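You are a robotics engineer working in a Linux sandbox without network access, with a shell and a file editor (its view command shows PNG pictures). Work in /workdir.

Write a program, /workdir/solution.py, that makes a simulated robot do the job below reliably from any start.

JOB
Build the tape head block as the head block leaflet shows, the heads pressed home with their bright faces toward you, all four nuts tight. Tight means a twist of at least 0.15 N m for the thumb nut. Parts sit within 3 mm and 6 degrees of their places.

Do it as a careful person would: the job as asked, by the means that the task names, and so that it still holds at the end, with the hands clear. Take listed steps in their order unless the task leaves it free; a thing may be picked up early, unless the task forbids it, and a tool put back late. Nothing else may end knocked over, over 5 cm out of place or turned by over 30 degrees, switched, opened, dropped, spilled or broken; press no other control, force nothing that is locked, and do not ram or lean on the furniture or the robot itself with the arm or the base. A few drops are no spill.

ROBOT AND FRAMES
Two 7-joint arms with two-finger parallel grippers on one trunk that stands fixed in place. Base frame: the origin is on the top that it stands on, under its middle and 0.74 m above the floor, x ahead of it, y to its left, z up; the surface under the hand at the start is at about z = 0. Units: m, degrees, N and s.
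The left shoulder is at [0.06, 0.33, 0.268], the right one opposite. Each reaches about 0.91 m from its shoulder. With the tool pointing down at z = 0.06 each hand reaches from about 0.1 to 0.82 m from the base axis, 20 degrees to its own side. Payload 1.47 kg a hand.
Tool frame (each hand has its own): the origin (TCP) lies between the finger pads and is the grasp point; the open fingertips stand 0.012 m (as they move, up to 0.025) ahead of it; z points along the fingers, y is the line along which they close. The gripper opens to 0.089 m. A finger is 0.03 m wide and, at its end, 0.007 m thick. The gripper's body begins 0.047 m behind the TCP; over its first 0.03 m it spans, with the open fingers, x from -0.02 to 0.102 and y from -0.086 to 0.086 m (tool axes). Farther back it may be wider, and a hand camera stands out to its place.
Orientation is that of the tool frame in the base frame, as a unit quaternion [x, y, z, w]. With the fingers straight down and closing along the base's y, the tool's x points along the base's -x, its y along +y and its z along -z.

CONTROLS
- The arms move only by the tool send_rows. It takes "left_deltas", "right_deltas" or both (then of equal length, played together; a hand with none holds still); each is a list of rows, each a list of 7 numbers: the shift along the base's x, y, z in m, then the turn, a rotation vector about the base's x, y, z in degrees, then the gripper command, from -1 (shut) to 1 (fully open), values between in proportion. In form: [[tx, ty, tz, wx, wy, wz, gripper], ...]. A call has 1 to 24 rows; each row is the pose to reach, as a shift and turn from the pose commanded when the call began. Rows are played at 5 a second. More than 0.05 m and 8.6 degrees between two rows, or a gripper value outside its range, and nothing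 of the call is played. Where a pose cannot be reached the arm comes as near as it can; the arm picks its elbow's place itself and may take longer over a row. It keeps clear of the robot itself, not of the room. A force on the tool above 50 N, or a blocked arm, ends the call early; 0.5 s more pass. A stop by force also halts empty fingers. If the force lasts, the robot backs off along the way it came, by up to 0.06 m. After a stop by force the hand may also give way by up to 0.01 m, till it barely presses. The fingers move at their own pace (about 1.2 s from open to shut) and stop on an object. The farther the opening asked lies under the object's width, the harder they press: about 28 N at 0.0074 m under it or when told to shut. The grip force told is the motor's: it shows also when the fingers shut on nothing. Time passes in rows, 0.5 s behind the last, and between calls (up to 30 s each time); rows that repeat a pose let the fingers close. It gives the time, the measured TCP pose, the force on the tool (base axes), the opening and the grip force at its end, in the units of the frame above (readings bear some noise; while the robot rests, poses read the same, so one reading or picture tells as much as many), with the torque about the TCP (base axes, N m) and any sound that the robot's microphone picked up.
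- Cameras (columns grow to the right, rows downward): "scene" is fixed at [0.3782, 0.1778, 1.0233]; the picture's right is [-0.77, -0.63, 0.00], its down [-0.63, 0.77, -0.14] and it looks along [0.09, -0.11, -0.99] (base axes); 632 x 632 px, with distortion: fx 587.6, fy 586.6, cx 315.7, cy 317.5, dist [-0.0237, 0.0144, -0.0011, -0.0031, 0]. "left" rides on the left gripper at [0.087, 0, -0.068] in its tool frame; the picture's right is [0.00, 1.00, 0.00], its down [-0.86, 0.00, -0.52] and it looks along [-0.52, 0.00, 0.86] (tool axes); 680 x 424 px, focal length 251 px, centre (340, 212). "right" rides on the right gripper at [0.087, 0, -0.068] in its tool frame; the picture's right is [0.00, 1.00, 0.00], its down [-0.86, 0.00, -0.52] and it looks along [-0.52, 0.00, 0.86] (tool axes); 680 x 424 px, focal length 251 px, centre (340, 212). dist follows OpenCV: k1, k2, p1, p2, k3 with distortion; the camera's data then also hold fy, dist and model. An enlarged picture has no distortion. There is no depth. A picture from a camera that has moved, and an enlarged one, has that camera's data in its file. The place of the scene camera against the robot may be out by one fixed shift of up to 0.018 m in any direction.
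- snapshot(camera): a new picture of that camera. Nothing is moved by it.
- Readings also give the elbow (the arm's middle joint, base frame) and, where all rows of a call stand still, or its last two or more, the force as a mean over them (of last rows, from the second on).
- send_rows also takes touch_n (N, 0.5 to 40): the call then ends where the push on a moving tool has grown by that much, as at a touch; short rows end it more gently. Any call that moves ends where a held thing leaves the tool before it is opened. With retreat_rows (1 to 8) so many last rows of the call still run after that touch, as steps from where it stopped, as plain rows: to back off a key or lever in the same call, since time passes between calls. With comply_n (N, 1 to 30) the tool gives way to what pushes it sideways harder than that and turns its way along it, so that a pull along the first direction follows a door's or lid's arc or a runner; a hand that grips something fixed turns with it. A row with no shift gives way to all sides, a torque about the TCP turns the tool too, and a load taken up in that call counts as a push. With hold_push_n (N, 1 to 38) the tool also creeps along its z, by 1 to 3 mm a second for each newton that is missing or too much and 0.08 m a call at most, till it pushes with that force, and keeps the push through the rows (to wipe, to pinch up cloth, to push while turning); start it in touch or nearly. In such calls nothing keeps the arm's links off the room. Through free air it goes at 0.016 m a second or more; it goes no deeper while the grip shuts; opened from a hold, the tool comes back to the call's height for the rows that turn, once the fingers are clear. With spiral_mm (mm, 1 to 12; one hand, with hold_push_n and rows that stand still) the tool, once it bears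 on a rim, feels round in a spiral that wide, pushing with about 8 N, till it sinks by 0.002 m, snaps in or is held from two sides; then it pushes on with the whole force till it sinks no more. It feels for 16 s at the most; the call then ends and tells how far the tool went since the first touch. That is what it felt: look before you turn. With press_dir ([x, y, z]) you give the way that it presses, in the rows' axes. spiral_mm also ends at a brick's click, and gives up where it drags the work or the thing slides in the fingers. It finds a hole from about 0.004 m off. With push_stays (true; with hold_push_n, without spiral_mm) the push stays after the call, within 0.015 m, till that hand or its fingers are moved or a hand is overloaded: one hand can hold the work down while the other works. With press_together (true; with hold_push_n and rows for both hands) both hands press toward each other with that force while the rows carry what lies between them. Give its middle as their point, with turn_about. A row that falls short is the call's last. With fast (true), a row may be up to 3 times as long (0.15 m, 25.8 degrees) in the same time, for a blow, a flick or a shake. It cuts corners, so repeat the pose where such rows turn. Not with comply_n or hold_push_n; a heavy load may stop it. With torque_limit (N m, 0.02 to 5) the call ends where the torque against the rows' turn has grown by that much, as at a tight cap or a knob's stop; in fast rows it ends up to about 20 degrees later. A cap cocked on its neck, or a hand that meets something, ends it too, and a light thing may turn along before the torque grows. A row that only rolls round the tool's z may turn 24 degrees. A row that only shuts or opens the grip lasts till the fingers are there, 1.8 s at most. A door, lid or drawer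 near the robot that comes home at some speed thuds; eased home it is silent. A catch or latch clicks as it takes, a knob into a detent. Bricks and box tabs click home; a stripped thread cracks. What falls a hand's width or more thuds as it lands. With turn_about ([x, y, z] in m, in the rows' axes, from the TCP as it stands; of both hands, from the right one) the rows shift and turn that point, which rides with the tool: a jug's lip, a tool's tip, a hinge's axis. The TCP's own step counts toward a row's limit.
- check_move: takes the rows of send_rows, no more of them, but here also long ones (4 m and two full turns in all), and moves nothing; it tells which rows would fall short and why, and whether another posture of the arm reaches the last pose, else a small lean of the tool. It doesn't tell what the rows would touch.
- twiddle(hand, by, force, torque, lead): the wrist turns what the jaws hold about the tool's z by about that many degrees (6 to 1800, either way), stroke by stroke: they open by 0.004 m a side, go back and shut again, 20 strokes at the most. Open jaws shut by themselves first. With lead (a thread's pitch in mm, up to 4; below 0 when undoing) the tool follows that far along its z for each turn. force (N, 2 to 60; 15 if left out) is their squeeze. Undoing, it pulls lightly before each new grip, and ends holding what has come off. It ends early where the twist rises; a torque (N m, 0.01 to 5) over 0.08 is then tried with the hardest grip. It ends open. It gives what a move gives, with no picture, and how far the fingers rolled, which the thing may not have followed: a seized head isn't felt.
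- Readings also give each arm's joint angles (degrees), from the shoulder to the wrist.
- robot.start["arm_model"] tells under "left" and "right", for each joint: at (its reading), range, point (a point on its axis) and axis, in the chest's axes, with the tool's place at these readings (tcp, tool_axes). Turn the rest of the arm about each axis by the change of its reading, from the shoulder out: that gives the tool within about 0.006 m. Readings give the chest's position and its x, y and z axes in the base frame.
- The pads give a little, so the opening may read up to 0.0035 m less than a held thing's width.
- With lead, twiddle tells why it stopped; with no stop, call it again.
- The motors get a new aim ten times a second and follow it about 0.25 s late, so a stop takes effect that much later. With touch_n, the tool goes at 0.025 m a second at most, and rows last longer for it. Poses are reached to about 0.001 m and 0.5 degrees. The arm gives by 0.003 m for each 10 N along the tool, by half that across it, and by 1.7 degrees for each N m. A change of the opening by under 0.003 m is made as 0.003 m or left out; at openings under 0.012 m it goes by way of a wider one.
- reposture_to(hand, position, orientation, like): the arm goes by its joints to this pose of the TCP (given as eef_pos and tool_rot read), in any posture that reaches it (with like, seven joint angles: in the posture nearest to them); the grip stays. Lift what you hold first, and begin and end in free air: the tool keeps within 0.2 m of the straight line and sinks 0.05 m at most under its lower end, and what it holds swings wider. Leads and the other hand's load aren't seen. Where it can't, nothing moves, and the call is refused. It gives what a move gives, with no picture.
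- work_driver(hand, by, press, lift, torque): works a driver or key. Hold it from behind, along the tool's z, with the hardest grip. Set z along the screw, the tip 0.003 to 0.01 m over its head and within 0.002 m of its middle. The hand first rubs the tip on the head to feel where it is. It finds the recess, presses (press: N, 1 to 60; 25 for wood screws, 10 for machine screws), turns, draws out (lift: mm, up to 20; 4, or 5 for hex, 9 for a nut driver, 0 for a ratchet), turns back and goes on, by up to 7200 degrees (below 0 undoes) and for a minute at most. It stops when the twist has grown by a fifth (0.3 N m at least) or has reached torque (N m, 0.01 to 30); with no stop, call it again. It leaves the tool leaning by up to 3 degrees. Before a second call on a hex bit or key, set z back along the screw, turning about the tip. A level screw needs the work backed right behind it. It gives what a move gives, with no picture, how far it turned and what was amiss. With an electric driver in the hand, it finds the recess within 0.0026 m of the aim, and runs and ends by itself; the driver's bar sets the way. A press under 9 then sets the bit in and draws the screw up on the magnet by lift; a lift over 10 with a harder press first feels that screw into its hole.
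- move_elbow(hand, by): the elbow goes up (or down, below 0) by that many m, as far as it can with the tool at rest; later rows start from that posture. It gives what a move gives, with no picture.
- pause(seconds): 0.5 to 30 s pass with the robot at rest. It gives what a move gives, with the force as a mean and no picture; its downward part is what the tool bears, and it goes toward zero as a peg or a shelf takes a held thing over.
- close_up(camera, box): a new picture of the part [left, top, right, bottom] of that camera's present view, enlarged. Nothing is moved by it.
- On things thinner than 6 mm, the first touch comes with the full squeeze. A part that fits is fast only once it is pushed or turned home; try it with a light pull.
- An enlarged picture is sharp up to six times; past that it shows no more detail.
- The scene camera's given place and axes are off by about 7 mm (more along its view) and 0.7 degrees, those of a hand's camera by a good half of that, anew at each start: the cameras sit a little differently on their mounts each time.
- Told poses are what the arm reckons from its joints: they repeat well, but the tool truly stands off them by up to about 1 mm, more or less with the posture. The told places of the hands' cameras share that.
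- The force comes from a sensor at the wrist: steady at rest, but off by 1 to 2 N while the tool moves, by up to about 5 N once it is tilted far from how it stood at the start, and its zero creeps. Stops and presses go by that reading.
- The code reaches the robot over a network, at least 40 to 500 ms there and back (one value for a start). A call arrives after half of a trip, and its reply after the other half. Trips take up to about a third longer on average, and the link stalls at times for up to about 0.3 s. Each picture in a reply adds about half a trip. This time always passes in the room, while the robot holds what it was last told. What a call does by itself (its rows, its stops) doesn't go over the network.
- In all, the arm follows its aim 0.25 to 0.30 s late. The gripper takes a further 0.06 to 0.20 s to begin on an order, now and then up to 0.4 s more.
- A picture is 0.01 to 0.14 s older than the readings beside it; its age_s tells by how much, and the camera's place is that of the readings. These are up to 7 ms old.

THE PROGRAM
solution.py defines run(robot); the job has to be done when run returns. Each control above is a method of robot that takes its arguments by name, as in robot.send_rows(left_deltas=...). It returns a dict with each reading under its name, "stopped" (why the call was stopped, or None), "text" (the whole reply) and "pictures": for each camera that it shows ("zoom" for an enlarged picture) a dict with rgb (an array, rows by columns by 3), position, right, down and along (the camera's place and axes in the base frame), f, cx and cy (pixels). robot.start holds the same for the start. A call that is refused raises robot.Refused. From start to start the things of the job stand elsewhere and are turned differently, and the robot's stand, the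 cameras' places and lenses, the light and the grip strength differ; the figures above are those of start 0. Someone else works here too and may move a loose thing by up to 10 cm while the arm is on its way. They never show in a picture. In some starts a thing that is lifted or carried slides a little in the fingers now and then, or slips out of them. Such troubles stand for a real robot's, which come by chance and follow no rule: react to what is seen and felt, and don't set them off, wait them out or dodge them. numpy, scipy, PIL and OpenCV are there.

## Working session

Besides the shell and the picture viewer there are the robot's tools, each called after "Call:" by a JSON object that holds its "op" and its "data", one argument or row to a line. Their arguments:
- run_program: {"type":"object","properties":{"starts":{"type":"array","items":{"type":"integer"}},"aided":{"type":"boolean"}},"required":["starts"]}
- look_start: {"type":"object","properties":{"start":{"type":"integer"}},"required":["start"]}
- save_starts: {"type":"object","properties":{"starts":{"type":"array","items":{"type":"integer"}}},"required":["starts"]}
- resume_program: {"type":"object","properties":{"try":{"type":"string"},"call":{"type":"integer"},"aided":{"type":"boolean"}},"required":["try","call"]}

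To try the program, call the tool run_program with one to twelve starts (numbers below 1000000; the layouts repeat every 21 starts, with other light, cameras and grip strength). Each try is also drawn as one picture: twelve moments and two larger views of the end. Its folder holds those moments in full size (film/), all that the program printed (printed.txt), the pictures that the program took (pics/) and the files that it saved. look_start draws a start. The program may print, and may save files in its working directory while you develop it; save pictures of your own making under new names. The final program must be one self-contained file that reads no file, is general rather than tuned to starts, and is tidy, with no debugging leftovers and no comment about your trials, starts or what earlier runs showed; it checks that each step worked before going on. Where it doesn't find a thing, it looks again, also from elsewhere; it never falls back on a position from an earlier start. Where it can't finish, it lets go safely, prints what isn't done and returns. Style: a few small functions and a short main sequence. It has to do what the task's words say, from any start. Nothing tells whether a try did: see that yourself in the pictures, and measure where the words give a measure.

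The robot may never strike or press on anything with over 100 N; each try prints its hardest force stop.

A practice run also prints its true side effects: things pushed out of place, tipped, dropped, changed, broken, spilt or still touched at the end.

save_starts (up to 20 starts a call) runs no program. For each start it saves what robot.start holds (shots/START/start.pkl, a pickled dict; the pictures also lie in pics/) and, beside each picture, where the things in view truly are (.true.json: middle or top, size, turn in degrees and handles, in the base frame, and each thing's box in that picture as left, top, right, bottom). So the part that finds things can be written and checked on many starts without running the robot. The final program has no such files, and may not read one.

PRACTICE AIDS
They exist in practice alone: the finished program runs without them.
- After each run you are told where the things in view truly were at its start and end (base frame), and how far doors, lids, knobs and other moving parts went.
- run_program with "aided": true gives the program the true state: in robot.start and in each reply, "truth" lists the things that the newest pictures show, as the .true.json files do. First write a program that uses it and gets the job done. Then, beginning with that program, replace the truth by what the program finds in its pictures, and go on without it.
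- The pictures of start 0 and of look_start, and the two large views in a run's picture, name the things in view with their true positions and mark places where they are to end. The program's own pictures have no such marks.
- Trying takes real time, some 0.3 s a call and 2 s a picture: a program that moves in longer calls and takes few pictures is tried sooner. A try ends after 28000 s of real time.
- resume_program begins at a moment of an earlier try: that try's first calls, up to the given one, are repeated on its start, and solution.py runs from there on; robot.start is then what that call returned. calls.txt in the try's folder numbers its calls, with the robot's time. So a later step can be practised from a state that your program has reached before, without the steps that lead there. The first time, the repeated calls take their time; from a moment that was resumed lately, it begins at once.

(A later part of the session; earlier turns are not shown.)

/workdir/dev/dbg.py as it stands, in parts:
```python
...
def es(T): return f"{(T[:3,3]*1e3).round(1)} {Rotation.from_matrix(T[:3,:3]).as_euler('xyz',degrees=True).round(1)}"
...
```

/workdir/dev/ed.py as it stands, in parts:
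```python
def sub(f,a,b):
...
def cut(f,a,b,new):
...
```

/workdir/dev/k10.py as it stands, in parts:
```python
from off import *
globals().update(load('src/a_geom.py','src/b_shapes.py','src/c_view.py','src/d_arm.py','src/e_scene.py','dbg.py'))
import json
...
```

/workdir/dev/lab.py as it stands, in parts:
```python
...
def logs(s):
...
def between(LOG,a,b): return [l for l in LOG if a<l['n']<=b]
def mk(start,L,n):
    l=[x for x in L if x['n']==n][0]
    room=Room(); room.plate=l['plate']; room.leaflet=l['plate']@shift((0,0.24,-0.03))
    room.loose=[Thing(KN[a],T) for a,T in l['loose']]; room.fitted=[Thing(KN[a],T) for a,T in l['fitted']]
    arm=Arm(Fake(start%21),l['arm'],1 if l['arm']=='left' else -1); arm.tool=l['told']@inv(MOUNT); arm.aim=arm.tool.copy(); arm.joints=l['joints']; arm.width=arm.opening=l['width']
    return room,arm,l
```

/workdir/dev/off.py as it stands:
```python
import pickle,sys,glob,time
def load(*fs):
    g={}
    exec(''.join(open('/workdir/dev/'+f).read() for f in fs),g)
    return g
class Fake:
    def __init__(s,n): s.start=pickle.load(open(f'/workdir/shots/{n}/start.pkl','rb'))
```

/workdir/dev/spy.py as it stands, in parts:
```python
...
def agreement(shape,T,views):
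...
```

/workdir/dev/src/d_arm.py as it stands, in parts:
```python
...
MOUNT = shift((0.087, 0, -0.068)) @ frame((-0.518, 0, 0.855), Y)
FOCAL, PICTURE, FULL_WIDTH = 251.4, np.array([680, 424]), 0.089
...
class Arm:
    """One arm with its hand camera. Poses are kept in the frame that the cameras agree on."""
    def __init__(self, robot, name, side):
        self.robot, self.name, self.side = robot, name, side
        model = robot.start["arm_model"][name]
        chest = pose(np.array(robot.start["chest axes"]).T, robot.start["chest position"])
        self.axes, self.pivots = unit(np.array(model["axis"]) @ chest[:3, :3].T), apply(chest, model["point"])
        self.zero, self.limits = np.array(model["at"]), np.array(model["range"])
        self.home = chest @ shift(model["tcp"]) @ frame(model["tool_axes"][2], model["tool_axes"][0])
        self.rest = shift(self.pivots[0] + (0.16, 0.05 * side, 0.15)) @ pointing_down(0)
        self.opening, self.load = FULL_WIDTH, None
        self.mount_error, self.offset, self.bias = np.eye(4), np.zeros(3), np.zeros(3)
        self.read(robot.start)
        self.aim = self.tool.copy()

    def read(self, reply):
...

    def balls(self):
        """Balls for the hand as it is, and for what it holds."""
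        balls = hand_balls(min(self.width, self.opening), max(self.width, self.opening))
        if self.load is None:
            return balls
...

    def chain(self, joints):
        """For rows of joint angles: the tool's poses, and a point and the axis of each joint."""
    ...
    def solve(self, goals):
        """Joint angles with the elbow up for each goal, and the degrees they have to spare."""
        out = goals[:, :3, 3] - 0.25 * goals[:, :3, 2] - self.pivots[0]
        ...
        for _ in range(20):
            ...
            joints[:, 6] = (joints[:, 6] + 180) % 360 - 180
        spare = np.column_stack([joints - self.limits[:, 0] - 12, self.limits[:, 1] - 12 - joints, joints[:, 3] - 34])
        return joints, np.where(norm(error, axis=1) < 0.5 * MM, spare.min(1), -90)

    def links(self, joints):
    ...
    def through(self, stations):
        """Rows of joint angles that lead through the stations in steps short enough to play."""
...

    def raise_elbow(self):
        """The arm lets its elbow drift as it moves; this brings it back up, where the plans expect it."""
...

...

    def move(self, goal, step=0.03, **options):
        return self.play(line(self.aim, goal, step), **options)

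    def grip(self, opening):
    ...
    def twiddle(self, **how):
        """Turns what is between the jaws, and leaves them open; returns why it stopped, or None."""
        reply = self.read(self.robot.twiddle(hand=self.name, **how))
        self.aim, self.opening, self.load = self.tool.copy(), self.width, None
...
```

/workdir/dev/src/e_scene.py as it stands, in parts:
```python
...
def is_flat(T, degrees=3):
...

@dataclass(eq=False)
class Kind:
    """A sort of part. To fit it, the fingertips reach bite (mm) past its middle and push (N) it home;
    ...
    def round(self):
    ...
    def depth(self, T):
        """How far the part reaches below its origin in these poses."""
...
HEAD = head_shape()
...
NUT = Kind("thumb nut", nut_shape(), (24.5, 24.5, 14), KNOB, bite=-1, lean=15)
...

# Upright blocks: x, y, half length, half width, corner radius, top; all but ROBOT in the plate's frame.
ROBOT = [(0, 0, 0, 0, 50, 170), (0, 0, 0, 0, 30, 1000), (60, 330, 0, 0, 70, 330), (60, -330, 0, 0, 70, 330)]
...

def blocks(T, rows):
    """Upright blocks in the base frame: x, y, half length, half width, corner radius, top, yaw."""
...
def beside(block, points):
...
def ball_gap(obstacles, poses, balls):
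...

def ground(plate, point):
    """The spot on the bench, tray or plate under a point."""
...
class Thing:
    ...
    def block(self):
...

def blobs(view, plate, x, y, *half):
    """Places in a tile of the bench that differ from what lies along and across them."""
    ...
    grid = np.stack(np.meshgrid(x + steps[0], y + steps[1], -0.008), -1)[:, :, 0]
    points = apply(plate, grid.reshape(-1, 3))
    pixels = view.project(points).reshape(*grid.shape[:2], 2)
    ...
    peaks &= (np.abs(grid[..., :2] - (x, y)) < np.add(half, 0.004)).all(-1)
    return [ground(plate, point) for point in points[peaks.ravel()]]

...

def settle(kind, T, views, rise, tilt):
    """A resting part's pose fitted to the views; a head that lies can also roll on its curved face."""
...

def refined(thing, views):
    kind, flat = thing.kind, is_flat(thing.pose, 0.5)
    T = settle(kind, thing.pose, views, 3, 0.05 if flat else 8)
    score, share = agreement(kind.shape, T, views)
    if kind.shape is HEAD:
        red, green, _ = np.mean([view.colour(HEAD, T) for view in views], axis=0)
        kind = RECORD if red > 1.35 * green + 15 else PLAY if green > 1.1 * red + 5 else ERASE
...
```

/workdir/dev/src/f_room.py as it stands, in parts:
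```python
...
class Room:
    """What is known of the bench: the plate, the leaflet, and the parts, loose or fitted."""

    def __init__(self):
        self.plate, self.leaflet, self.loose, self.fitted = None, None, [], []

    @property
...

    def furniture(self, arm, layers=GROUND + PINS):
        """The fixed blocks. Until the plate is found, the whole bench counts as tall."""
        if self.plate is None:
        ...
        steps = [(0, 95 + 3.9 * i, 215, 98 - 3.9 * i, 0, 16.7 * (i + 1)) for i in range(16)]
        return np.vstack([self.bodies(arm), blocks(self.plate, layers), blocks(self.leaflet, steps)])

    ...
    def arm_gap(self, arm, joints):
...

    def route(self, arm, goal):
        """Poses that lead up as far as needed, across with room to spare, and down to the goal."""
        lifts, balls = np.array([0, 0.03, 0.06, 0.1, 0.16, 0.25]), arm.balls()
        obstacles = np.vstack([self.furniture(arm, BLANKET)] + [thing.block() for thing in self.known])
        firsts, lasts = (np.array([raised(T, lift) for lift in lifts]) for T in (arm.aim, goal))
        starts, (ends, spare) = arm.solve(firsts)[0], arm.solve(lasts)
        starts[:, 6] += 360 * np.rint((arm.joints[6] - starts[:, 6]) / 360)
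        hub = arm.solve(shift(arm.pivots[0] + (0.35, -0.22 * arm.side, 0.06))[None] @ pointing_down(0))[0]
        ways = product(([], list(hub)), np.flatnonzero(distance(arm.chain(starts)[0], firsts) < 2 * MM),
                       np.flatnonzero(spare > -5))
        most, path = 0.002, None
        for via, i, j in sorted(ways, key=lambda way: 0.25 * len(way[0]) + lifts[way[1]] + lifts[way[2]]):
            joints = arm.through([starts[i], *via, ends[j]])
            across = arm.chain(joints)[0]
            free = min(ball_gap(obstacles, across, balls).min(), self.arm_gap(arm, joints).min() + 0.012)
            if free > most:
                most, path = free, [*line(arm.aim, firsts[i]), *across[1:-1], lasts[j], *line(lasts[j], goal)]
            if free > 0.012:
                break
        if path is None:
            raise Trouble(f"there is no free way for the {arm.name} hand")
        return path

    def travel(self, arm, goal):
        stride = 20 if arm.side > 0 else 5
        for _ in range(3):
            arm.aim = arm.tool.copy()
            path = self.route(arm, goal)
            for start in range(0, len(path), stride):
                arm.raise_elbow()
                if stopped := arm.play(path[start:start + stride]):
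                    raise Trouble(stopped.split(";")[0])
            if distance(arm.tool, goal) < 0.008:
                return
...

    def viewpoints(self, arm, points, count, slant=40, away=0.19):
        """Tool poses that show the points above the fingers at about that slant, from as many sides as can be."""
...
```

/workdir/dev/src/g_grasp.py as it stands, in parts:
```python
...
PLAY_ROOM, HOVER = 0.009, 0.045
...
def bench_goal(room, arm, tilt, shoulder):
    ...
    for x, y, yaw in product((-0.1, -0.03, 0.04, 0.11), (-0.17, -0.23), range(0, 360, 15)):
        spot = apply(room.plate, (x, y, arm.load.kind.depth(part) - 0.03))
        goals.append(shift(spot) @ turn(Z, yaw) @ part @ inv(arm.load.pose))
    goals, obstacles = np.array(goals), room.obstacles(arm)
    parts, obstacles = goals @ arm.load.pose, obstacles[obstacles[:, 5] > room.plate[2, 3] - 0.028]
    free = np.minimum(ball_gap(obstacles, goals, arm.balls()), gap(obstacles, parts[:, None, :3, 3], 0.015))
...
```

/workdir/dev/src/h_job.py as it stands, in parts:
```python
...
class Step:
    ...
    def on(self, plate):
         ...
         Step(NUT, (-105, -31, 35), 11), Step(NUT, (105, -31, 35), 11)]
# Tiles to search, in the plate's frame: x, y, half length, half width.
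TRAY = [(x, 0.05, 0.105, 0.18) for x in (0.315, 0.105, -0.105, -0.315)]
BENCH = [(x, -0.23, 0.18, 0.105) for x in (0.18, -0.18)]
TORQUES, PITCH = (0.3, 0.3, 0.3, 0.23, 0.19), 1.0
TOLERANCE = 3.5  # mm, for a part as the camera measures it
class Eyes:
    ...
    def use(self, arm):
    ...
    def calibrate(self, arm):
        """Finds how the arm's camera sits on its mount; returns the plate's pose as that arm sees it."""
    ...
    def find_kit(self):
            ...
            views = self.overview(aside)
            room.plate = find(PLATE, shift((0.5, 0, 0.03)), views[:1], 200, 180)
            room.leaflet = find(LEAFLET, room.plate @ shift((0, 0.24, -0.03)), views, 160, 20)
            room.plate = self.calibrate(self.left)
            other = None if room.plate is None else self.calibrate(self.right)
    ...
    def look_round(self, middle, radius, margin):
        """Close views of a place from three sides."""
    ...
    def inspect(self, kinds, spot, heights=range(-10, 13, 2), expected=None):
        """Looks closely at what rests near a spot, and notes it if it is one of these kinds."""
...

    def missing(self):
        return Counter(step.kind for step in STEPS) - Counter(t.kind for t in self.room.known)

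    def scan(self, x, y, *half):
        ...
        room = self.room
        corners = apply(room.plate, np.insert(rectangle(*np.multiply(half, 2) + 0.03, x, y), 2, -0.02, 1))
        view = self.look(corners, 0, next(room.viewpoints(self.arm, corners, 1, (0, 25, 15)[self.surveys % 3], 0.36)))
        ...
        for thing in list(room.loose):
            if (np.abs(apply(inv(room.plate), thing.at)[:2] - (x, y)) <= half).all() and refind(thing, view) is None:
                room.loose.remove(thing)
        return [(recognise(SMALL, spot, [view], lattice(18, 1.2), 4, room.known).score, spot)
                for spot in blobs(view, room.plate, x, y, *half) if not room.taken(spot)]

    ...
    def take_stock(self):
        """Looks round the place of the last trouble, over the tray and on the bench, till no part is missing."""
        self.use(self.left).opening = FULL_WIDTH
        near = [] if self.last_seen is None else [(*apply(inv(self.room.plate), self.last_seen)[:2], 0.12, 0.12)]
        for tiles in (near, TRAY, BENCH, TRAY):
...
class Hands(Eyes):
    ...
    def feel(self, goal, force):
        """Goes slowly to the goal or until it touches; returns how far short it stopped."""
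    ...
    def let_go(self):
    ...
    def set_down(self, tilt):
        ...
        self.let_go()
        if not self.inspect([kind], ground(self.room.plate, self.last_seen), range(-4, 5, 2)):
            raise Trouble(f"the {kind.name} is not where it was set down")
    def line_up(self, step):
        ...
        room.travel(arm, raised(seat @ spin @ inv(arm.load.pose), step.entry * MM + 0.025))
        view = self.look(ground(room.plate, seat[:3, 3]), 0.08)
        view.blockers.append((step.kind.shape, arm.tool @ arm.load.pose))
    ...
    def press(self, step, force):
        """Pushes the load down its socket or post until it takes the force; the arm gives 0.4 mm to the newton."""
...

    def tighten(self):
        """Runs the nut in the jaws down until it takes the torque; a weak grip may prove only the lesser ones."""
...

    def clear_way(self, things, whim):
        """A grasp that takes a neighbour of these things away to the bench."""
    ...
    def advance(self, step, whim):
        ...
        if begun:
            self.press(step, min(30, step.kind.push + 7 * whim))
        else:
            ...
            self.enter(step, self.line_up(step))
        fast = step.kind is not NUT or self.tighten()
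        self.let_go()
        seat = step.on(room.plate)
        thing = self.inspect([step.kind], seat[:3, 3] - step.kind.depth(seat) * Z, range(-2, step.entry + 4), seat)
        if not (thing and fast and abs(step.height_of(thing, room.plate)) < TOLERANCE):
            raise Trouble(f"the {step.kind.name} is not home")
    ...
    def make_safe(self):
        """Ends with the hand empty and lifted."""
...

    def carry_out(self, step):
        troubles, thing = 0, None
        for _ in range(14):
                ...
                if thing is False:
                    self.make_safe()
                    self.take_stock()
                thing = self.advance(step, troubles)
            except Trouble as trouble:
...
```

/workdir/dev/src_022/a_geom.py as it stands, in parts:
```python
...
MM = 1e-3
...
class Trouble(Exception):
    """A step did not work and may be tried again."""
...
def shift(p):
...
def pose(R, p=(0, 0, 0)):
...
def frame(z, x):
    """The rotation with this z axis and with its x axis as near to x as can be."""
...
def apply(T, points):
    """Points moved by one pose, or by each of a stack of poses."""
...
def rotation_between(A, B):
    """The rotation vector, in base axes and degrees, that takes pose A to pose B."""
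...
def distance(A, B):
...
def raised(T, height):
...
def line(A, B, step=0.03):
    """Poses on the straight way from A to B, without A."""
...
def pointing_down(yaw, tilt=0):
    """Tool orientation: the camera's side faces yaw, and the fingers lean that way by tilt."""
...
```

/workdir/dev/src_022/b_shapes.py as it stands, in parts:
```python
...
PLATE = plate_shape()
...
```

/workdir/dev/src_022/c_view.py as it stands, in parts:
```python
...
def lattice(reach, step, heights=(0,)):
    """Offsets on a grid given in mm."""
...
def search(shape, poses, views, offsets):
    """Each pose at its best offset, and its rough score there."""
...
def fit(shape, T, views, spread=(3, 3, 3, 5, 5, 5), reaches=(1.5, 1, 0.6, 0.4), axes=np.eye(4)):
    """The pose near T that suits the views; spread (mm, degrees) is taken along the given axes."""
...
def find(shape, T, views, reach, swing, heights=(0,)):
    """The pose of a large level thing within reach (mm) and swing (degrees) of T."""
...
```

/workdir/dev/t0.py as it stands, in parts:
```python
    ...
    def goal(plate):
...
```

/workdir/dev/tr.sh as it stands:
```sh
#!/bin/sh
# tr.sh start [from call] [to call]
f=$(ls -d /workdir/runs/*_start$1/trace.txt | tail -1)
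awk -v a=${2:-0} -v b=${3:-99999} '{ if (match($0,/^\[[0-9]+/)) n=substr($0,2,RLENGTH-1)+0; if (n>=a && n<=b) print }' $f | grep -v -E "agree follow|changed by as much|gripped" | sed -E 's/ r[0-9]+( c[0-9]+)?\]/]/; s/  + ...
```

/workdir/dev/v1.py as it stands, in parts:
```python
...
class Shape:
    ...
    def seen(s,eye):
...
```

```bash
cd /workdir/dev; ./tr.sh 278 380 450 200 | grep -v -E "agree|see " ; grep gripped /workdir/runs/025*_start278/trace.txt | tail -3; ./py - <<'E'
from lab import *
L=logs(278)
a=Arm(Fake(278%21),'left',1); print(a.limits.tolist())
for l in between(L,395,452):
    T=l['told']@inv(MOUNT); j,s=a.solve(T[None]); print(l['n'],l['by'],l['arm'],es(T),l['joints'].round().tolist(),j[0].round().tolist(),s.round())
E
sed -n 425,445p /workdir/runs/025_start278/calls.txt | cut -c1-200
```

```text
[390 991s] seat record head [465.2,-31.9,40.7] t0 y180 err [0.2,-0.9,-0.3] true t1 y-180.0 70 0.84
[390 991s] DONE record head
[390 991s] PICK play head left cost 7.8 w21/21 tilt 30 camz -0.50 s -0 d 0.0 put 60
[393 1001s] follow play head [473.7,100.4,10.7] t90 y-72 err [0.8,-1.4,-0.3] true t90 y70.0
[399 1016s] > {} heard: thud |  the held thing left the tool F [1.0,0.0,-0.0]
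[399 1016s] !  the held thing left the tool
Trying again:  the held thing left the tool.
[412 1045s] stock missing [] 13
[412 1045s] PICK play head left cost 9.5 w30/30 tilt 14 camz 0.24 s -4 d 2.5 put -15
[414 1056s] follow play head [563.5,205.2,10.2] t89 y168 err [0.7,-0.8,-0.8] true t90 y167.0
[420 1071s] short 3.5
[430 1091s] PICK play head left cost 5.6 w22/22 tilt 30 camz -0.50 s 4 d 0.0 put 60
[433 1101s] follow play head [566.4,162.8,9.8] t90 y-105 err [1.3,-1.2,-0.2] true t90 y-105.0
[439 1113s] > {} heard: thud |  the held thing left the tool F [0.0,-0.0,-1.0]
[439 1113s] !  the held thing left the tool
Trying again:  the held thing left the tool.
[447 1132s] ? left hand out of reach,approached as far as the arm can: row 8 (row 8: joint 6,7 at its end (1 is at the shoulder); short by 0.005 m and 2.0 degrees) [-2.3,66.9,68.9,57.6,115.7,-94.6,-17
[447 1132s] again [555.2 169.9 147.9] [-174.2 8.1 -44.5] -> [561.5 176. 98.7] [180. 15. -60.] [-2.0,67.0,69.0,58.0,116.0,-95.0,-175.0] [[21.0,27.0,0.0,101.0,-10.0,64.0,-34.0]]
[449 1134s] ? left hand out of reach,approached as far as the arm can: row 2 (row 2: joint 6,7 at its end (1 is at the shoulder); short by 0.014 m and 5.0 degrees) [-2.8,66.8,68.8,58.7,115.7,-94.1,-17
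[449 1134s] again [554.7 170.8 146. ] [-174.3 8.1 -45.1] -> [561.5 176. 98.7] [180. 15. -60.] [-3.0,67.0,69.0,59.0,116.0,-94.0,-175.0] [[21.0,27.0,0.0,101.0,-10.0,64.0,-34.0]]
[396 1007s r2053 c219]   gripped 20.9 [1.0, -0.1, 23.5] [28.0, 37.0, -9.0, 98.0, 22.0, 73.0, 20.0]
[417 1062s r2140 c230]   gripped 29.9 [-3.6, -3.9, 22.4] [11.0, 21.0, 3.0, 132.0, -10.0, 11.0, 10.0]
[436 1107s r2209 c235]   gripped 22.0 [5.1, 0.0, 24.9] [13.0, 26.0, 13.0, 123.0, 110.0, -5.0, 78.0]
[[-175.0, 175.0], [-116.0, 118.0], [-175.0, 175.0], [-3.0, 181.0], [-175.0, 175.0], [-95.0, 178.0], [-175.0, 175.0]]
405 scan left [502.3 163.9 281.8] [180.  -15.3  -0.4] [12.0, -12.0, 10.0, 125.0, -4.0, 53.0, 24.0] [23.0, -12.0, 0.0, 125.0, -7.0, 53.0, 26.0] [44.]
407 look_round left [581.5 172.   98.3] [-179.7   15.   -59.5] [11.0, 32.0, 12.0, 95.0, -17.0, 67.0, -30.0] [21.0, 31.0, 0.0, 95.0, -10.0, 66.0, -34.0] [61.]
410 look_round left [546.3 231.4  99.6] [179.8  15.4 119.8] [16.0, 11.0, -8.0, 130.0, 26.0, 32.0, 108.0] [8.0, 11.0, 0.0, 130.0, 23.0, 32.0, 109.0] [39.]
412 look_round left [593.2 220.2  98.2] [179.9  14.7  29.9] [6.0, 31.0, 2.0, 95.0, 9.0, 66.0, 34.0] [8.0, 31.0, 0.0, 95.0, 10.0, 66.0, 33.0] [61.]
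414 follow left [561.8 201.1  76.8] [-179.2  -14.   -12.9] [9.0, 15.0, 5.0, 130.0, -7.0, 21.0, 7.0] [14.0, 15.0, 0.0, 130.0, -3.0, 20.0, 5.0] [39.]
425 look_round left [583.4 132.2  97.9] [-180.    14.8  -59.8] [13.0, 35.0, 14.0, 89.0, -18.0, 70.0, -26.0] [24.0, 34.0, 0.0, 90.0, -9.0, 68.0, -31.0] [56.]
428 look_round left [548.3 193.2  98.3] [179.9  15.  119.7] [19.0, 12.0, -6.0, 128.0, 24.0, 32.0, 113.0] [13.0, 12.0, 0.0, 128.0, 22.0, 31.0, 115.0] [41.]
430 look_round left [595.9 181.5  96.9] [-180.    15.    30.3] [8.0, 33.0, 5.0, 92.0, 8.0, 66.0, 38.0] [12.0, 33.0, 0.0, 92.0, 11.0, 66.0, 37.0] [58.]
433 follow left [559.4 171.1  78.4] [-173.4   29.7  168.6] [19.0, 16.0, 7.0, 135.0, 64.0, -2.0, 127.0] [26.0, 16.0, 0.0, 134.0, 70.0, -1.0, 122.0] [35.]
445 scan left [513.7 164.4 280.5] [179.9 -15.2  -0. ] [-21.0, 34.0, 72.0, 85.0, 136.0, -74.0, -127.0] [22.0, -9.0, 0.0, 123.0, -7.0, 53.0, 26.0] [46.]
425 1079.6 s close_up
426 1084.5 s send_rows
427 1086.8 s send_rows
428 1086.9 s close_up
429 1090.8 s send_rows
430 1090.9 s close_up
431 1099.8 s send_rows
432 1100.9 s send_rows
433 1101.0 s close_up
434 1102.0 s send_rows
435 1105.5 s send_rows
436 1107.0 s send_rows
437 1108.7 s send_rows
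438 1110.3 s move_elbow
439 1113.1 s send_rows
440 1114.2 s send_rows
441 1115.4 s send_rows
442 1116.7 s send_rows
443 1118.6 s move_elbow
444 1124.1 s send_rows
445 1124.2 s close_up
```

```bash
cd /workdir/dev; ./py - <<'E'
import glob,re,json,pickle,numpy as np
rows=[]
for f in sorted(glob.glob('/workdir/runs/02[0-5]*/trace.txt')):
    last=None
    for l in open(f):
        if 'PICK' in l: last=l.split('] ',1)[1].strip()
        if 'gripped' in l:
            j=json.loads(l[l.rindex('['):]); rows.append((j[5],f.split('/')[3],last[:70],j))
print(len(rows), np.percentile([r[0] for r in rows],[0,1,2,5,10,50]))
for r in sorted(rows)[:22]: print(r)
js=[]
for f in sorted(glob.glob('/workdir/runs/025*/log.pkl')):
    js+=[(l['joints'][5],l['by']) for l in pickle.load(open(f,'rb'))]
from collections import Counter
print(len(js),Counter(b for j,b in js if j<15))
E
```

```text
595 [-7.50e+01 -6.00e-02  4.00e+00  1.17e+01  2.40e+01  4.20e+01]
(-75.0, '022_start233', 'PICK erase head left cost 7.0 w22/22 tilt 60 camz 0.87 s -8 d 2.5 put ', [7.0, 46.0, 13.0, 149.0, 4.0, -75.0, -6.0])
(-23.0, '022_start240', 'PICK record head left cost 4.2 w22/22 tilt 30 camz -0.50 s 4 d 2.5 put', [41.0, 30.0, -41.0, 136.0, -61.0, -23.0, -105.0])
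(-5.0, '025_start278', 'PICK play head left cost 5.6 w22/22 tilt 30 camz -0.50 s 4 d 0.0 put 6', [13.0, 26.0, 13.0, 123.0, 110.0, -5.0, 78.0])
(-4.0, '025_start291', 'PICK play head left cost 5.9 w22/22 tilt 60 camz 0.87 s -8 d 2.5 put -', [52.0, 74.0, -41.0, 57.0, -82.0, -4.0, 121.0])
(-2.0, '022_start240', 'PICK play head left cost 4.4 w22/22 tilt 31 camz -0.49 s 4 d 0.0 put 6', [3.0, 23.0, 16.0, 127.0, 105.0, -2.0, 77.0])
(-1.0, '022_start233', 'PICK erase head left cost 2.3 w22/22 tilt 26 camz 0.44 s -4 d 8.0 put ', [8.0, 24.0, 15.0, 132.0, 51.0, -1.0, -64.0])
(-0.0, '025_start277', 'PICK record head left cost 4.4 w22/22 tilt 30 camz -0.50 s 4 d 0.0 put', [25.0, 24.0, -13.0, 126.0, -97.0, -0.0, -85.0])
(2.0, '022_start214', 'PICK record head left cost 4.6 w22/22 tilt 31 camz -0.50 s 4 d 0.0 put', [14.0, 24.0, -3.0, 126.0, -100.0, 2.0, -85.0])
(2.0, '022_start221', 'PICK erase head left cost 4.4 w22/22 tilt 31 camz -0.49 s 4 d 0.0 put ', [9.0, 22.0, 9.0, 128.0, 103.0, 2.0, 80.0])
(2.0, '025_start275', 'PICK play head left cost 4.7 w22/22 tilt 31 camz -0.49 s 4 d 0.0 put 6', [12.0, 22.0, 7.0, 128.0, 104.0, 2.0, 80.0])
(2.0, '025_start284', 'PICK play head left cost 6.0 w22/22 tilt 31 camz -0.49 s 4 d 0.0 put 6', [29.0, 24.0, -4.0, 126.0, 106.0, 2.0, 87.0])
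(4.0, '022_start233', 'PICK erase head left cost 4.3 w22/22 tilt 30 camz -0.50 s 4 d 0.0 put ', [26.0, 23.0, -13.0, 127.0, -92.0, 4.0, -58.0])
(4.0, '022_start233', 'PICK play head left cost 4.5 w22/22 tilt 31 camz -0.49 s 4 d 0.0 put 6', [12.0, 22.0, 5.0, 129.0, 101.0, 4.0, 83.0])
(4.0, '022_start240', 'PICK erase head left cost 11.5 w30/30 tilt 44 camz 0.69 s -8 d 5.0 put', [32.0, 71.0, -3.0, 58.0, 7.0, 4.0, -3.0])
(4.0, '022_start246', 'PICK record head left cost 4.6 w22/22 tilt 31 camz -0.50 s 4 d 0.0 put', [13.0, 24.0, -1.0, 126.0, -99.0, 4.0, -86.0])
(4.0, '025_start282', 'PICK record head left cost 4.6 w22/22 tilt 31 camz -0.49 s 4 d 0.0 put', [14.0, 22.0, 3.0, 129.0, 102.0, 4.0, 81.0])
(4.0, '025_start285', 'PICK idler roller right cost 7.5 w38/38 tilt 45 camz 0.71 s -12 d 5.0 ', [16.0, 68.0, -1.0, 63.0, -8.0, 4.0, 10.0])
(4.0, '025_start285', 'PICK play head left cost 4.8 w22/22 tilt 31 camz -0.50 s 4 d 0.0 put 6', [13.0, 29.0, -2.0, 120.0, -84.0, 4.0, -102.0])
(5.0, '025_start288', 'PICK record head left cost 4.6 w22/22 tilt 31 camz -0.50 s 4 d 0.0 put', [12.0, 23.0, 0.0, 127.0, -99.0, 5.0, -86.0])
(7.0, '021_start225', 'PICK idler roller left cost 5.0 w38/38 tilt 45 camz 0.71 s -12 d 5.0 p', [18.0, 71.0, 12.0, 59.0, -29.0, 7.0, 16.0])
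(7.0, '022_start221', 'PICK play head left cost 4.9 w22/22 tilt 31 camz -0.49 s 4 d 0.0 put 6', [30.0, 14.0, -11.0, 140.0, 121.0, 7.0, 67.0])
(7.0, '025_start286', 'PICK thumb nut left cost 4.4 w24/24 tilt 45 camz 0.71 s -12 d 2.5 put ', [30.0, 70.0, 2.0, 59.0, -15.0, 7.0, 14.0])
2318 Counter({'look_round': 177, 'scan': 23, 'follow': 14})
```

```bash
cd /workdir/dev; cp -r src src_025; grep -h "no free way\|no view of\|three sides" /workdir/runs/02[2-5]*/trace.txt | sed -E 's/^\[[^]]*\] +//' | sort | uniq -c; ./py - <<'E'
from ed import *
# --- heads: no roll refit from one view
cut('e_scene.py','def settle(','def refined(','''def settle(kind, T, views, rise=0.01, roll=0.01, pitch=0.01):
    """A resting part's pose fitted to the views; the figures (mm, degrees) free it from how it rests."""
    return fit(kind.shape, T, views, (3, 3, rise, roll, pitch, 6), (1.5, 1.5, 1, 0.6, 0.4), frame(Z, T[:3, 2] + 1e-3))


def refind(thing, view):
    """The thing's pose in a new view, or None if it is no longer there."""
    poses, _ = search(thing.kind.shape, thing.pose[None], [view], lattice(3.5, 0.5))
    T = settle(thing.kind, poses[0], [view])
    return T if agreement(thing.kind.shape, T, [view])[1] > 0.5 else None


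''')
sub('e_scene.py','''def refined(thing, views):
    kind, flat = thing.kind, is_flat(thing.pose, 0.5)
    T = settle(kind, thing.pose, views, 3, 0.05 if flat else 8)
''','''def refined(thing, views):
    """A guess fitted closely and scored. A head that lies can roll on its curved face; its colour names it."""
    kind, flat = thing.kind, is_flat(thing.pose, 0.5)
    rolls = kind.shape is HEAD and abs(thing.pose[2, 2]) < 0.5
    T = settle(kind, thing.pose, views, 3, 0.05 if flat and not rolls else 8, 0.05 if flat else 8)
''')
# --- tray frame apart from the plate's
cut('e_scene.py','# Upright blocks:','def blocks(','''# Upright blocks: x, y, half length, half width, corner radius, top.
ROBOT = [(0, 0, 0, 0, 50, 170), (0, 0, 0, 0, 30, 1000), (60, 330, 0, 0, 70, 330), (60, -330, 0, 0, 70, 330)]
# The bench and the tray, in the frame of the plate as it is first found.
GROUND = [(0, 0, 2000, 2000, 0, -30), (0, 55, 388, 139, 0, -20), (-235, -60, 74.5, 17.5, 0, -8),
          *[(384 * s, 55, 4, 140, 0, -8) for s in (1, -1)], *[(43 * s, 120, 4, 30, 0, -8) for s in (1, -1)]]
# The plate itself, what stands on it, and a layer that covers any part which has not been seen.
SLAB = [(0, 0, 135, 60, 0, 0)]
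PINS = [(-84, 27, 0, 0, 3, 50), (84, 27, 0, 0, 3, 50), (-105, -31, 0, 0, 3, 39), (105, -31, 0, 0, 3, 39),
        (78, -31, 0, 0, 5, 34)]
BLANKET = [(0, 0, 2000, 2000, 0, 15), (0, 0, 135, 60, 0, 55)]


''')
cut('e_scene.py','def ground(plate, point)','@dataclass(eq=False)\nclass Thing','')
sub('e_scene.py','def blobs(view, plate, x, y, *half):','def blobs(view, tray, x, y, *half):')
sub('e_scene.py','points = apply(plate, grid.reshape(-1, 3))','points = apply(tray, grid.reshape(-1, 3))')
sub('e_scene.py','return [ground(plate, point) for point in points[peaks.ravel()]]','return points[peaks.ravel()]')
sub('f_room.py','''    """What is known of the bench: the plate, the leaflet, and the parts, loose or fitted."""

    def __init__(self):
        self.plate, self.leaflet, self.loose, self.fitted = None, None, [], []
''','''    """What is known of the bench: the tray, the plate, the leaflet, and the parts, loose or fitted."""

    def __init__(self):
        self.tray, self.plate, self.leaflet, self.loose, self.fitted = None, None, None, [], []
''')
sub('f_room.py','''    def furniture(self, arm, layers=GROUND + PINS):
''','''    def floors(self):
        return np.vstack([blocks(self.tray, GROUND), blocks(self.plate, SLAB)])

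    def ground(self, point):
        """The spot on the bench, tray or plate under a point."""
        return np.r_[point[:2], max(block[5] for block in self.floors() if beside(block, point) < 0)]

    def furniture(self, arm, over_plate=PINS):
''')
sub('f_room.py','blocks(self.plate, layers), blocks','self.floors(), blocks(self.plate, over_plate), blocks')
cut('f_room.py','    def route(','    def viewpoints(','''    def route(self, arm, goal):
        """Poses that lead up as far as needed, across with room to spare, and down to the goal."""
        lifts, balls = np.array([0, 0.03, 0.06, 0.1, 0.16, 0.25]), arm.balls()
        obstacles = np.vstack([self.furniture(arm, BLANKET)] + [thing.block() for thing in self.known])
        firsts, lasts = (np.array([raised(T, lift) for lift in lifts]) for T in (arm.aim, goal))
        (starts, ease), (ends, spare) = arm.solve(firsts), arm.solve(lasts)
        starts[:, 6] += 360 * np.rint((arm.joints[6] - starts[:, 6]) / 360)
        ways = product(([], [arm.posture(arm.hub)]), np.flatnonzero(ease > -90), np.flatnonzero(spare > -5))
        rises, most, path = lifts + np.maximum(0, -8 - ease) / 10, 0.002, None
        for via, i, j in sorted(ways, key=lambda way: 0.25 * len(way[0]) + rises[way[1]] + lifts[way[2]]):
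            joints = arm.through([starts[i], *via, ends[j]])
            across = arm.chain(joints)[0]
            free = min(ball_gap(obstacles, across, balls).min(), self.arm_gap(arm, joints).min() + 0.012)
            if free > most:
                most, path = free, [*line(arm.aim, firsts[i]), *across[1:-1], lasts[j], *line(lasts[j], goal)]
            if free > 0.012:
                break
        if path is None:
            raise Trouble(f"there is no free way for the {arm.name} hand")
        return path

    def travel(self, arm, goal):
        """Takes the hand to the goal, planning anew wherever the arm falls short of its route."""
        for attempt in range(4):
            arm.aim = arm.tool.copy()
            if attempt == 2 or arm.is_twisted():
                arm.untwist()
            arm.follow(self.route(arm, goal))
            if distance(arm.tool, goal) < 0.008 and norm(rotation_between(arm.tool, goal)) < 5:
                return
        raise Trouble(f"the {arm.name} hand did not get where it was sent")

''')
sub('g_grasp.py','spot = apply(room.plate, (x, y','spot = apply(room.tray, (x, y')
sub('g_grasp.py','obstacles[:, 5] > room.plate[2, 3] - 0.028','obstacles[:, 5] > room.tray[2, 3] - 0.028')
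# --- arm
sub('d_arm.py','''        self.opening, self.load = FULL_WIDTH, None
''','''        self.hub = shift(self.pivots[0] + (0.35, -0.22 * side, 0.06)) @ pointing_down(0)
        self.opening, self.load = FULL_WIDTH, None
''')
sub('d_arm.py','''    def balls(self):
''','''    def call(self, control, **arguments):
        """Runs one of the robot's controls and takes over its readings."""
        try:
            return self.read(getattr(self.robot, control)(**arguments))
        except self.robot.Refused as refusal:
            raise Trouble(f"{control} was refused ({refusal})") from None

    def balls(self):
''')
sub('d_arm.py','''        """Joint angles with the elbow up for each goal, and the degrees they have to spare."""''',
'''        """Joint angles with the elbow up for each goal, and the degrees they have to spare before
        a joint comes to its end, or the elbow or the wrist is so straight that it may flip over."""''')
sub('d_arm.py','''        spare = np.column_stack([joints - self.limits[:, 0] - 12, self.limits[:, 1] - 12 - joints, joints[:, 3] - 34])
        return joints, np.where(norm(error, axis=1) < 0.5 * MM, spare.min(1), -90)
''','''        spare = np.hstack([joints - self.limits[:, 0] - 12, self.limits[:, 1] - 12 - joints, joints[:, 3:6:2] - (34, 8)])
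        return joints, np.where(norm(error, axis=1) < 0.5 * MM, np.maximum(spare.min(1), -60), -90)

    def posture(self, goal):
        return self.solve(goal[None])[0][0]
''')
cut('d_arm.py','    def raise_elbow(','    def move(','''    def is_twisted(self):
        return np.abs(self.joints - self.posture(self.tool))[:6].max() > 100

    def untwist(self):
        """Rises clear of the bench, and goes by the joints to a posture that the plans expect."""
        for _ in range(5):
            self.move(raised(self.aim, np.clip(0.2 - self.aim[2, 3], 0, 0.04)))
        self.call("reposture_to", hand=self.name, position=self.hub[:3, 3].tolist(), like=self.posture(self.hub).tolist(),
                  orientation=Rotation.from_matrix(self.hub[:3, :3]).as_quat().tolist())
        self.aim = self.tool.copy()

    def raise_elbow(self):
        """The arm lets its elbow drift as it moves; this brings it back up, where the plans expect it."""
        planned, actual = self.chain(np.array([self.posture(self.tool), self.joints]))[1][:, 3]
        if norm(planned - actual) > 0.04:
            self.call("move_elbow", hand=self.name, by=0.2)

    def play(self, path, **options):
        """Goes through a list of poses as far as the arm reaches; returns why it was stopped, or None."""
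        for start in range(0, len(path), 20):
            poses = path[start:start + 20]
            rows = [[*(T - self.aim)[:3, 3], *rotation_between(self.aim, T), 2 * self.opening / FULL_WIDTH - 1]
                    for T in poses]
            reply = self.call("send_rows", **{self.name + "_deltas": np.array(rows).tolist()}, **options)
            if reply["stopped"] or "out of reach" in reply["text"] or "hold_push_n" in options:
                self.aim = self.tool.copy()
                return reply["stopped"]
            self.aim = poses[-1].copy()
        return None

    def follow(self, route):
        """Plays a route through free air leg by leg, until the arm falls short of one."""
        stride = 20 if self.side > 0 else 5
        for leg in (route[start:start + stride] for start in range(0, len(route), stride)):
            self.raise_elbow()
            if stopped := self.play(leg):
                raise Trouble(stopped.split(";")[0])
            if not np.allclose(self.aim, leg[-1]):
                return

''')
sub('d_arm.py','reply = self.read(self.robot.twiddle(hand=self.name, **how))','reply = self.call("twiddle", hand=self.name, **how)')
# --- job
f='h_job.py'
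sub(f,"# Tiles to search, in the plate's frame:","# Tiles to search, in the tray's frame:")
sub(f,'TORQUES, PITCH = (0.3, 0.3, 0.3, 0.23, 0.19), 1.0','TORQUES, PITCH = (0.25, 0.25, 0.25, 0.23, 0.21, 0.19), 1.0')
sub(f,'''            room.plate = find(PLATE, shift((0.5, 0, 0.03)), views[:1], 200, 180)''','''            room.tray = room.plate = find(PLATE, shift((0.5, 0, 0.03)), views[:1], 200, 180)''')
sub(f,'''            room.plate = self.calibrate(self.left)''','''            room.tray = room.plate = self.calibrate(self.left)''')
sub(f,'''    def missing(self):
''','''    def inspect_seat(self, step):
        """The part on this step's socket or post, at whatever height, or None."""
        seat = step.on(self.room.plate)
        return self.inspect([step.kind], seat[:3, 3] - step.kind.depth(seat) * Z, range(-2, step.entry + 4), seat)

    def follow_plate(self):
        """The plate lies loose; if it has been moved, so has all that is fitted to it."""
        room, ends = self.room, [(0.105, 0, 0), (-0.105, 0, 0)]
        views = self.look_round(room.plate[:3, 3], 0.13, 0.04)
        plate = max(room.plate, find(PLATE, room.plate, views, 100, 30), key=lambda T: agreement(PLATE, T, views))
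        if norm(apply(plate, ends) - apply(room.plate, ends), axis=1).max() > 2.5 * MM:
            for thing in room.fitted:
                thing.pose = plate @ inv(room.plate) @ thing.pose
            room.plate = plate

    def missing(self):
''')
sub(f,'corners = apply(room.plate, np.insert','corners = apply(room.tray, np.insert')
sub(f,'if (np.abs(apply(inv(room.plate), thing.at)[:2]','if (np.abs(apply(inv(room.tray), thing.at)[:2]')
sub(f,'for spot in blobs(view, room.plate, x, y, *half) if not','for spot in map(room.ground, blobs(view, room.tray, x, y, *half)) if not')
sub(f,'[(*apply(inv(self.room.plate), self.last_seen)[:2]','[(*apply(inv(self.room.tray), self.last_seen)[:2]')
sub(f,'ground(self.room.plate, self.last_seen)','self.room.ground(self.last_seen)')
sub(f,'ground(room.plate, seat[:3, 3])','room.ground(seat[:3, 3])')
cut(f,'    def tighten(','    def clear_way(','''    def tighten(self, step):
        """Runs the nut in the jaws down until it takes the torque; a weak grip may prove only the lesser ones.

        The hand drifts as it twiddles, so it goes back between calls to where it holds a seated nut.
        """
        arm, opening = self.arm, self.arm.width + PLAY_ROOM
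        home = raised(arm.aim, (step.on(self.room.plate) - arm.aim @ arm.load.pose)[2, 3])
        for torque in TORQUES:
            stopped = arm.twiddle(by=1080, force=15, torque=torque, lead=PITCH) or ""
            slipped_at = [float(figure) for figure in re.findall(r"at about ([\\d.]+) N m", stopped)]
            if "rose to the torque" in stopped or max(slipped_at, default=0) >= TORQUES[-1]:
                return True
            arm.grip(opening)
            if self.feel(home, 5) > 0.003:
                break
        return False

''')
sub(f,'''            self.press(step, min(30, step.kind.push + 7 * whim))''','''            self.press(step, min(1.5 * step.kind.push, step.kind.push + 7 * whim))''')
sub(f,'''        fast = step.kind is not NUT or self.tighten()
        self.let_go()
        seat = step.on(room.plate)
        thing = self.inspect([step.kind], seat[:3, 3] - step.kind.depth(seat) * Z, range(-2, step.entry + 4), seat)
''','''        fast = step.kind is not NUT or self.tighten(step)
        self.let_go()
        thing = self.inspect_seat(step)
''')
sub(f,'''    def carry_out(self, step):
''','''    def recover(self, step):
        """After a trouble: frees the hand and looks where everything is now."""
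        self.make_safe()
        self.use(self.left).opening = FULL_WIDTH
        with suppress(Trouble):
            self.follow_plate()
        self.take_stock()
        if step.kind in self.missing():
            self.inspect_seat(step)

    def carry_out(self, step):
''')
sub(f,'''                    self.make_safe()
                    self.take_stock()
                thing''','''                    self.recover(step)
                thing''')
sub('a_geom.py','from collections import Counter','import re\nfrom collections import Counter')
sub('../lab.py',"room=Room(); room.plate=l['plate']","room=Room(); room.tray=room.plate=l['plate']")
E
grep -n "ground(" src/*.py
```

```text
     39 ! the place cannot be seen from three sides
      7 ! there is no free way for the left hand
      4 Trying again: there is no free way for the right hand.
src/f_room.py:26:    def ground(self, point):
src/h_job.py:230:        if not self.inspect([kind], self.room.ground(self.last_seen), range(-4, 5, 2)):
src/h_job.py:239:        view = self.look(room.ground(seat[:3, 3]), 0.08)
```

```bash
cd /workdir/dev; grep -c "three sides" /workdir/runs/02[2-5]*/trace.txt | grep -v ":0"; grep -c "no free way" /workdir/runs/02[2-5]*/trace.txt | grep -v ":0"; grep -n "PICK head cover" /workdir/runs/025_start275/trace.txt | cut -c1-60; sed -n '/PICK head cover/,/DONE head cover/p' /workdir/runs/025_start275/trace.txt | sed -E 's/ r[0-9]+ c[0-9]+//' | cut -c1-190
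```

```text
/workdir/runs/025_start278/trace.txt:39
/workdir/runs/022_start221/trace.txt:4
/workdir/runs/025_start278/trace.txt:7
144:[568 1454s r2992 c246] PICK head cover left cost -3.5 w3
158:[598 1514s r3119 c257] PICK head cover left cost -3.3 w3
167:[615 1557s r3207 c267] PICK head cover left cost -3.0 w3
[568 1454s] PICK head cover left cost -3.5 w38/38 tilt 0 camz -0.00 s -0 d 2.0 put None
[577 1474s]   follow head cover [466.5, -124.1, 27.5] t0 y90 err [1.5, 0.9, 0.5] true t0 y-180.0
[580 1480s]   gripped 38.0 [0.3, -0.0, 22.0] [29.0, 42.0, 24.0, 92.0, -20.0, 51.0, 61.0]
[584 1486s]   lined [-0.3, -0.0] true ([-1.3, 0.4, 0.5], 1)
[586 1490s]    > send_rows {'touch_n': 4} stopped in row 8 (left hand): the force on the tool changed by as much as was asked F [1.0, -0.0, -0.0]
[586 1490s]   short 10.2
[587 1492s]    > send_rows {'touch_n': 10} stopped in row 4 (left hand): the force on the tool changed by as much as was asked F [1.0, -0.0, -1.0]
[587 1492s]   short 23.0
[587 1492s]   entered [0.9, -0.5, 10.2]
[587 1492s]   pushed [0.9, -0.5, 10.2]
[596 1509s]   seat head cover [464.6, -31.0, 75.4] t0 y-90 err [0.6, 1.0, 0.4] true t0 y180.0 358 0.86
[596 1509s]   ! the head cover is not home
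Trying again: the head cover is not home.
[598 1514s] stock missing [] 7
[598 1514s] PICK head cover left cost -3.3 w38/38 tilt 0 camz 0.00 s -0 d 2.0 put None
[600 1526s]   follow head cover [465.0, -31.2, 75.4] t0 y-90 err [1.0, 0.8, 0.4] true t0 y180.0
[603 1533s]   gripped 38.0 [-1.0, 0.0, 22.4] [31.0, 23.0, 12.0, 109.0, -6.0, 48.0, 45.0]
[604 1534s]    > send_rows {'touch_n': 17} stopped in row 5 (left hand): the force on the tool changed by as much as was asked F [2.0, 0.0, -0.0]
[604 1534s]   short 26.8
[613 1551s]   seat head cover [465.4, -32.0, 75.2] t0 y-90 err [1.4, 1.0, 0.2] true t0 y180.0 345 0.84
[613 1551s]   ! the head cover is not home
Trying again: the head cover is not home.
[615 1557s] stock missing [] 7
[615 1557s] PICK head cover left cost -3.0 w38/38 tilt 0 camz -0.00 s -0 d 2.0 put None
[618 1572s]   follow head cover [463.6, -32.1, 75.2] t0 y-90 err [-0.4, 0.9, 0.2] true t0 y180.0
[621 1580s]   gripped 38.0 [-0.2, -0.0, 21.3] [22.0, 24.0, 21.0, 109.0, -12.0, 48.0, -130.0]
[622 1581s]    > send_rows {'touch_n': 24} stopped in row 5 (left hand): the force on the tool changed by as much as was asked F [-0.0, 1.0, 0.0]
[622 1581s]   short 27.0
[632 1604s]   seat head cover [464.2, -30.8, 66.1] t0 y-90 err [0.2, 1.2, 0.1] true t0 y-180.0 381 0.88
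[632 1604s] DONE head cover
```

```bash
cd /workdir/dev; for f in /workdir/runs/02[25]*/trace.txt; do echo "== $(echo $f | cut -d/ -f4)"; sed -n '/PICK head cover/,/DONE head cover/p' $f | grep -E "lined|entered|seat|spiral|Trying|short" | sed -E 's/^\[[^]]*\] +//; s/> send_rows //; s/the (left|right) tool went since the first touch//; s/\| stopped.*//' | cut -c1-110 | tr '\n' ';' | cut -c1-420; echo; done
```

```text
== 022_start214
lined [-0.1, -1.0] slide 0.0 true ([1.2, 1.2, -1.0], 0);short 8.9;short 19.1;entered [0.9, -0.2, 5.0];

== 022_start221
lined [0.0, -0.7] slide 0.0 true ([-1.7, 1.1, -0.9], 0);short 9.6;short 22.9;entered [0.5, -0.6, 9.5];seat head cover [465.8, -31.2, 65.6] t0 y-90 err [1.8, 0.8, -0.4] true t0 y180.0 375 0.87;

== 022_start229
lined [0.4, -0.6] slide 3.0 true ([-1.0, 0.2, -0.1], 1);short 21.7;entered [0.5, -0.9, -1.3];seat head cover [467.0, -32.2, 65.1] t0 y-90 err [1.0, 0.8, -0.9] true t0 y180.0 389 0.89;

== 022_start231
lined [-0.9, 0.2] slide 0.0 true ([-1.3, -1.0, -1.2], 1);short 9.0;short 22.7;seat head cover [466.4, -34.1, 64.2] t0 y-90 err [1.4, -2.1, -1.8] true t0 y180.0 380 0.88;RESULT A [0.11, 0.36, 0.32] short 9.0 0.8 (0.066, 0);lined [0.5, 1.1] slide 3.0 true ([-1.4, -1.3, -1.6], 0);short 6.9;seat head cover [468.9, -34.6, 73.6] t0 y-90 err [2.9, -1.6, -1.4] true t0 y180.0 379 0.89;RESULT B [0.3, -0.4, -0.3] short 6.9 10.3

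== 022_start233

== 022_start240
lined [-0.2, 0.7] slide 0.0 true ([-3.2, -0.3, -0.4], 0);short 2.0;short 23.0;entered [0.5, -0.2, 1.7];seat head cover [468.5, -33.5, 65.5] t0 y-90 err [3.5, -1.5, -0.5] true t0 y-180.0 381 0.88;

== 022_start243
lined [-0.3, -0.7] slide 0.0 true ([-2.2, -0.7, -0.7], 0);short 24.1;seat head cover [515.0, -32.7, 65.1] t0 y-90 err [1.0, -0.7, -0.9] true t0 y-180.0 421 0.91;RESULT A [-0.17, 0.05, 0.02] short 0.0 1.4 (0.066, 0);lined [-0.6, -0.2] slide 0.0 true ([-1.5, -0.6, -0.0], 0);short 1.6;seat head cover [515.8, -32.9, 65.0] t0 y-90 err [0.8, -0.9, -1.0] true t0 y180.0 414 0.90;RESULT B [-0.03, -0.1, -0.25] short 1.6 1.2 (0

== 022_start244

== 022_start246

== 022_start247
lined [0.4, -0.0] slide 0.0 true ([-2.8, -1.8, 0.5], 1);short 9.2;short 15.4;seat head cover [467.6, -34.1, 65.8] t0 y-92 err [1.6, -2.1, -0.2] true t0 y180.0 393 0.94;RESULT A [0.34, 0.49, -0.18] short 9.2 1.8 (0.066, 0);lined [0.5, -0.6] slide 0.0 true ([-3.8, -0.9, 0.0], 0);short 10.2;seat head cover [465.4, -35.1, 64.5] t0 y-91 err [1.4, -3.1, -1.5] true t0 y180.0 382 0.93;RESULT B [-0.27, 0.56, -0.07] short 10.2

== 022_start249
lined [-0.4, -0.9] slide 0.0 true ([-0.5, -0.0, 0.2], 0);short 9.9;short 14.2;seat head cover [465.0, -32.8, 65.4] t0 y-90 err [1.0, 0.2, -0.6] true t0 y180.0 334 0.82;RESULT A [-0.19, 0.38, 0.24] short 9.9 1.0 (0.066, 0);lined [-1.0, -0.1] slide 0.0 true ([-0.4, -0.1, 0.4], 0);short 1.7;seat head cover [465.3, -33.1, 65.6] t0 y-90 err [0.3, -0.1, -0.4] true t0 y180.0 332 0.82;RESULT B [-0.24, 0.57, -0.27] short 1.7 

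== 022_start252

== 025_start274
lined [-0.8, 0.9] true ([-2.7, -0.0, 1.1], 0);short 21.9;{'hold_push_n': 10, 'spiral_mm': 3} : [0.0008, -0.0001, -0.0093] ;entered [1.7, -0.7, 2.5];seat head cover [466.5, -33.8, 65.0] t0 y-90 err [1.5, -0.8, -1.0] true t0 y180.0 400 0.90;

== 025_start275
lined [-0.3, -0.0] true ([-1.3, 0.4, 0.5], 1);short 10.2;short 23.0;entered [0.9, -0.5, 10.2];seat head cover [464.6, -31.0, 75.4] t0 y-90 err [0.6, 1.0, 0.4] true t0 y180.0 358 0.86;Trying again: the head cover is not home.;short 26.8;seat head cover [465.4, -32.0, 75.2] t0 y-90 err [1.4, 1.0, 0.2] true t0 y180.0 345 0.84;Trying again: the head cover is not home.;short 27.0;seat head cover [464.2, -30.8, 66.1] t0 y-

== 025_start277
lined [0.3, -0.2] true ([1.7, 1.3, -0.5], 0);short 18.9;{'hold_push_n': 10, 'spiral_mm': 3} : [-0.0006, 0.0006, -0.0183] ;entered [-0.6, 0.4, 0.7];seat head cover [465.4, -31.7, 65.2] t0 y-91 err [-0.6, 1.3, -0.8] true t0 y180.0 401 0.88;

== 025_start278

== 025_start282
lined [-0.3, -0.5] true ([-0.7, 0.0, -1.1], 0);short 9.7;short 22.0;entered [0.7, -0.8, 8.6];seat head cover [466.1, -32.7, 65.3] t0 y-90 err [1.1, 0.3, -0.7] true t0 y-180.0 423 0.91;

== 025_start284
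lined [0.3, 0.9] true ([0.2, -1.6, -0.3], 0);short 10.2;short 21.9;entered [0.3, -0.2, 9.1];seat head cover [466.8, -33.5, 65.1] t0 y-90 err [0.8, -1.5, -0.9] true t0 y-180.0 390 0.89;

== 025_start285
lined [0.4, -0.4] true ([0.2, -1.4, -0.6], 0);short 24.4;entered [1.1, -0.2, 1.4];seat head cover [516.1, -34.4, 65.3] t0 y-90 err [0.1, -1.4, -0.7] true t0 y180.0 395 0.90;

== 025_start286
lined [0.1, 0.9] true ([1.5, -0.1, 0.7], 1);short 24.9;entered [-0.3, -0.7, 1.9];seat head cover [463.5, -32.8, 65.1] t0 y-90 err [-1.5, 0.2, -0.9] true t0 y-180.0 404 0.91;

== 025_start287
lined [0.0, 0.1] true ([1.1, 1.0, -0.4], 1);short 24.3;entered [0.7, 0.2, 1.3];seat head cover [464.9, -32.0, 65.6] t0 y-90 err [-1.1, 1.0, -0.4] true t0 y180.0 402 0.90;

== 025_start288

== 025_start291
lined [-0.5, 0.8] true ([1.2, -0.9, 0.2], 0);short 2.1;short 23.0;entered [0.5, 0.3, 2.0];seat head cover [464.3, -33.2, 65.5] t0 y-91 err [-1.7, -1.2, -0.5] true t0 y180.0 379 0.87;

== 025_start292
Trying again: the head cover did not come up.;lined [0.3, 0.2] true ([-1.6, 1.0, -2.1], 1);short 24.0;entered [0.2, -0.4, 1.0];seat head cover [466.8, -31.1, 64.4] t0 y-89 err [1.8, 0.9, -1.6] true t0 y0.0 378 0.92;
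```

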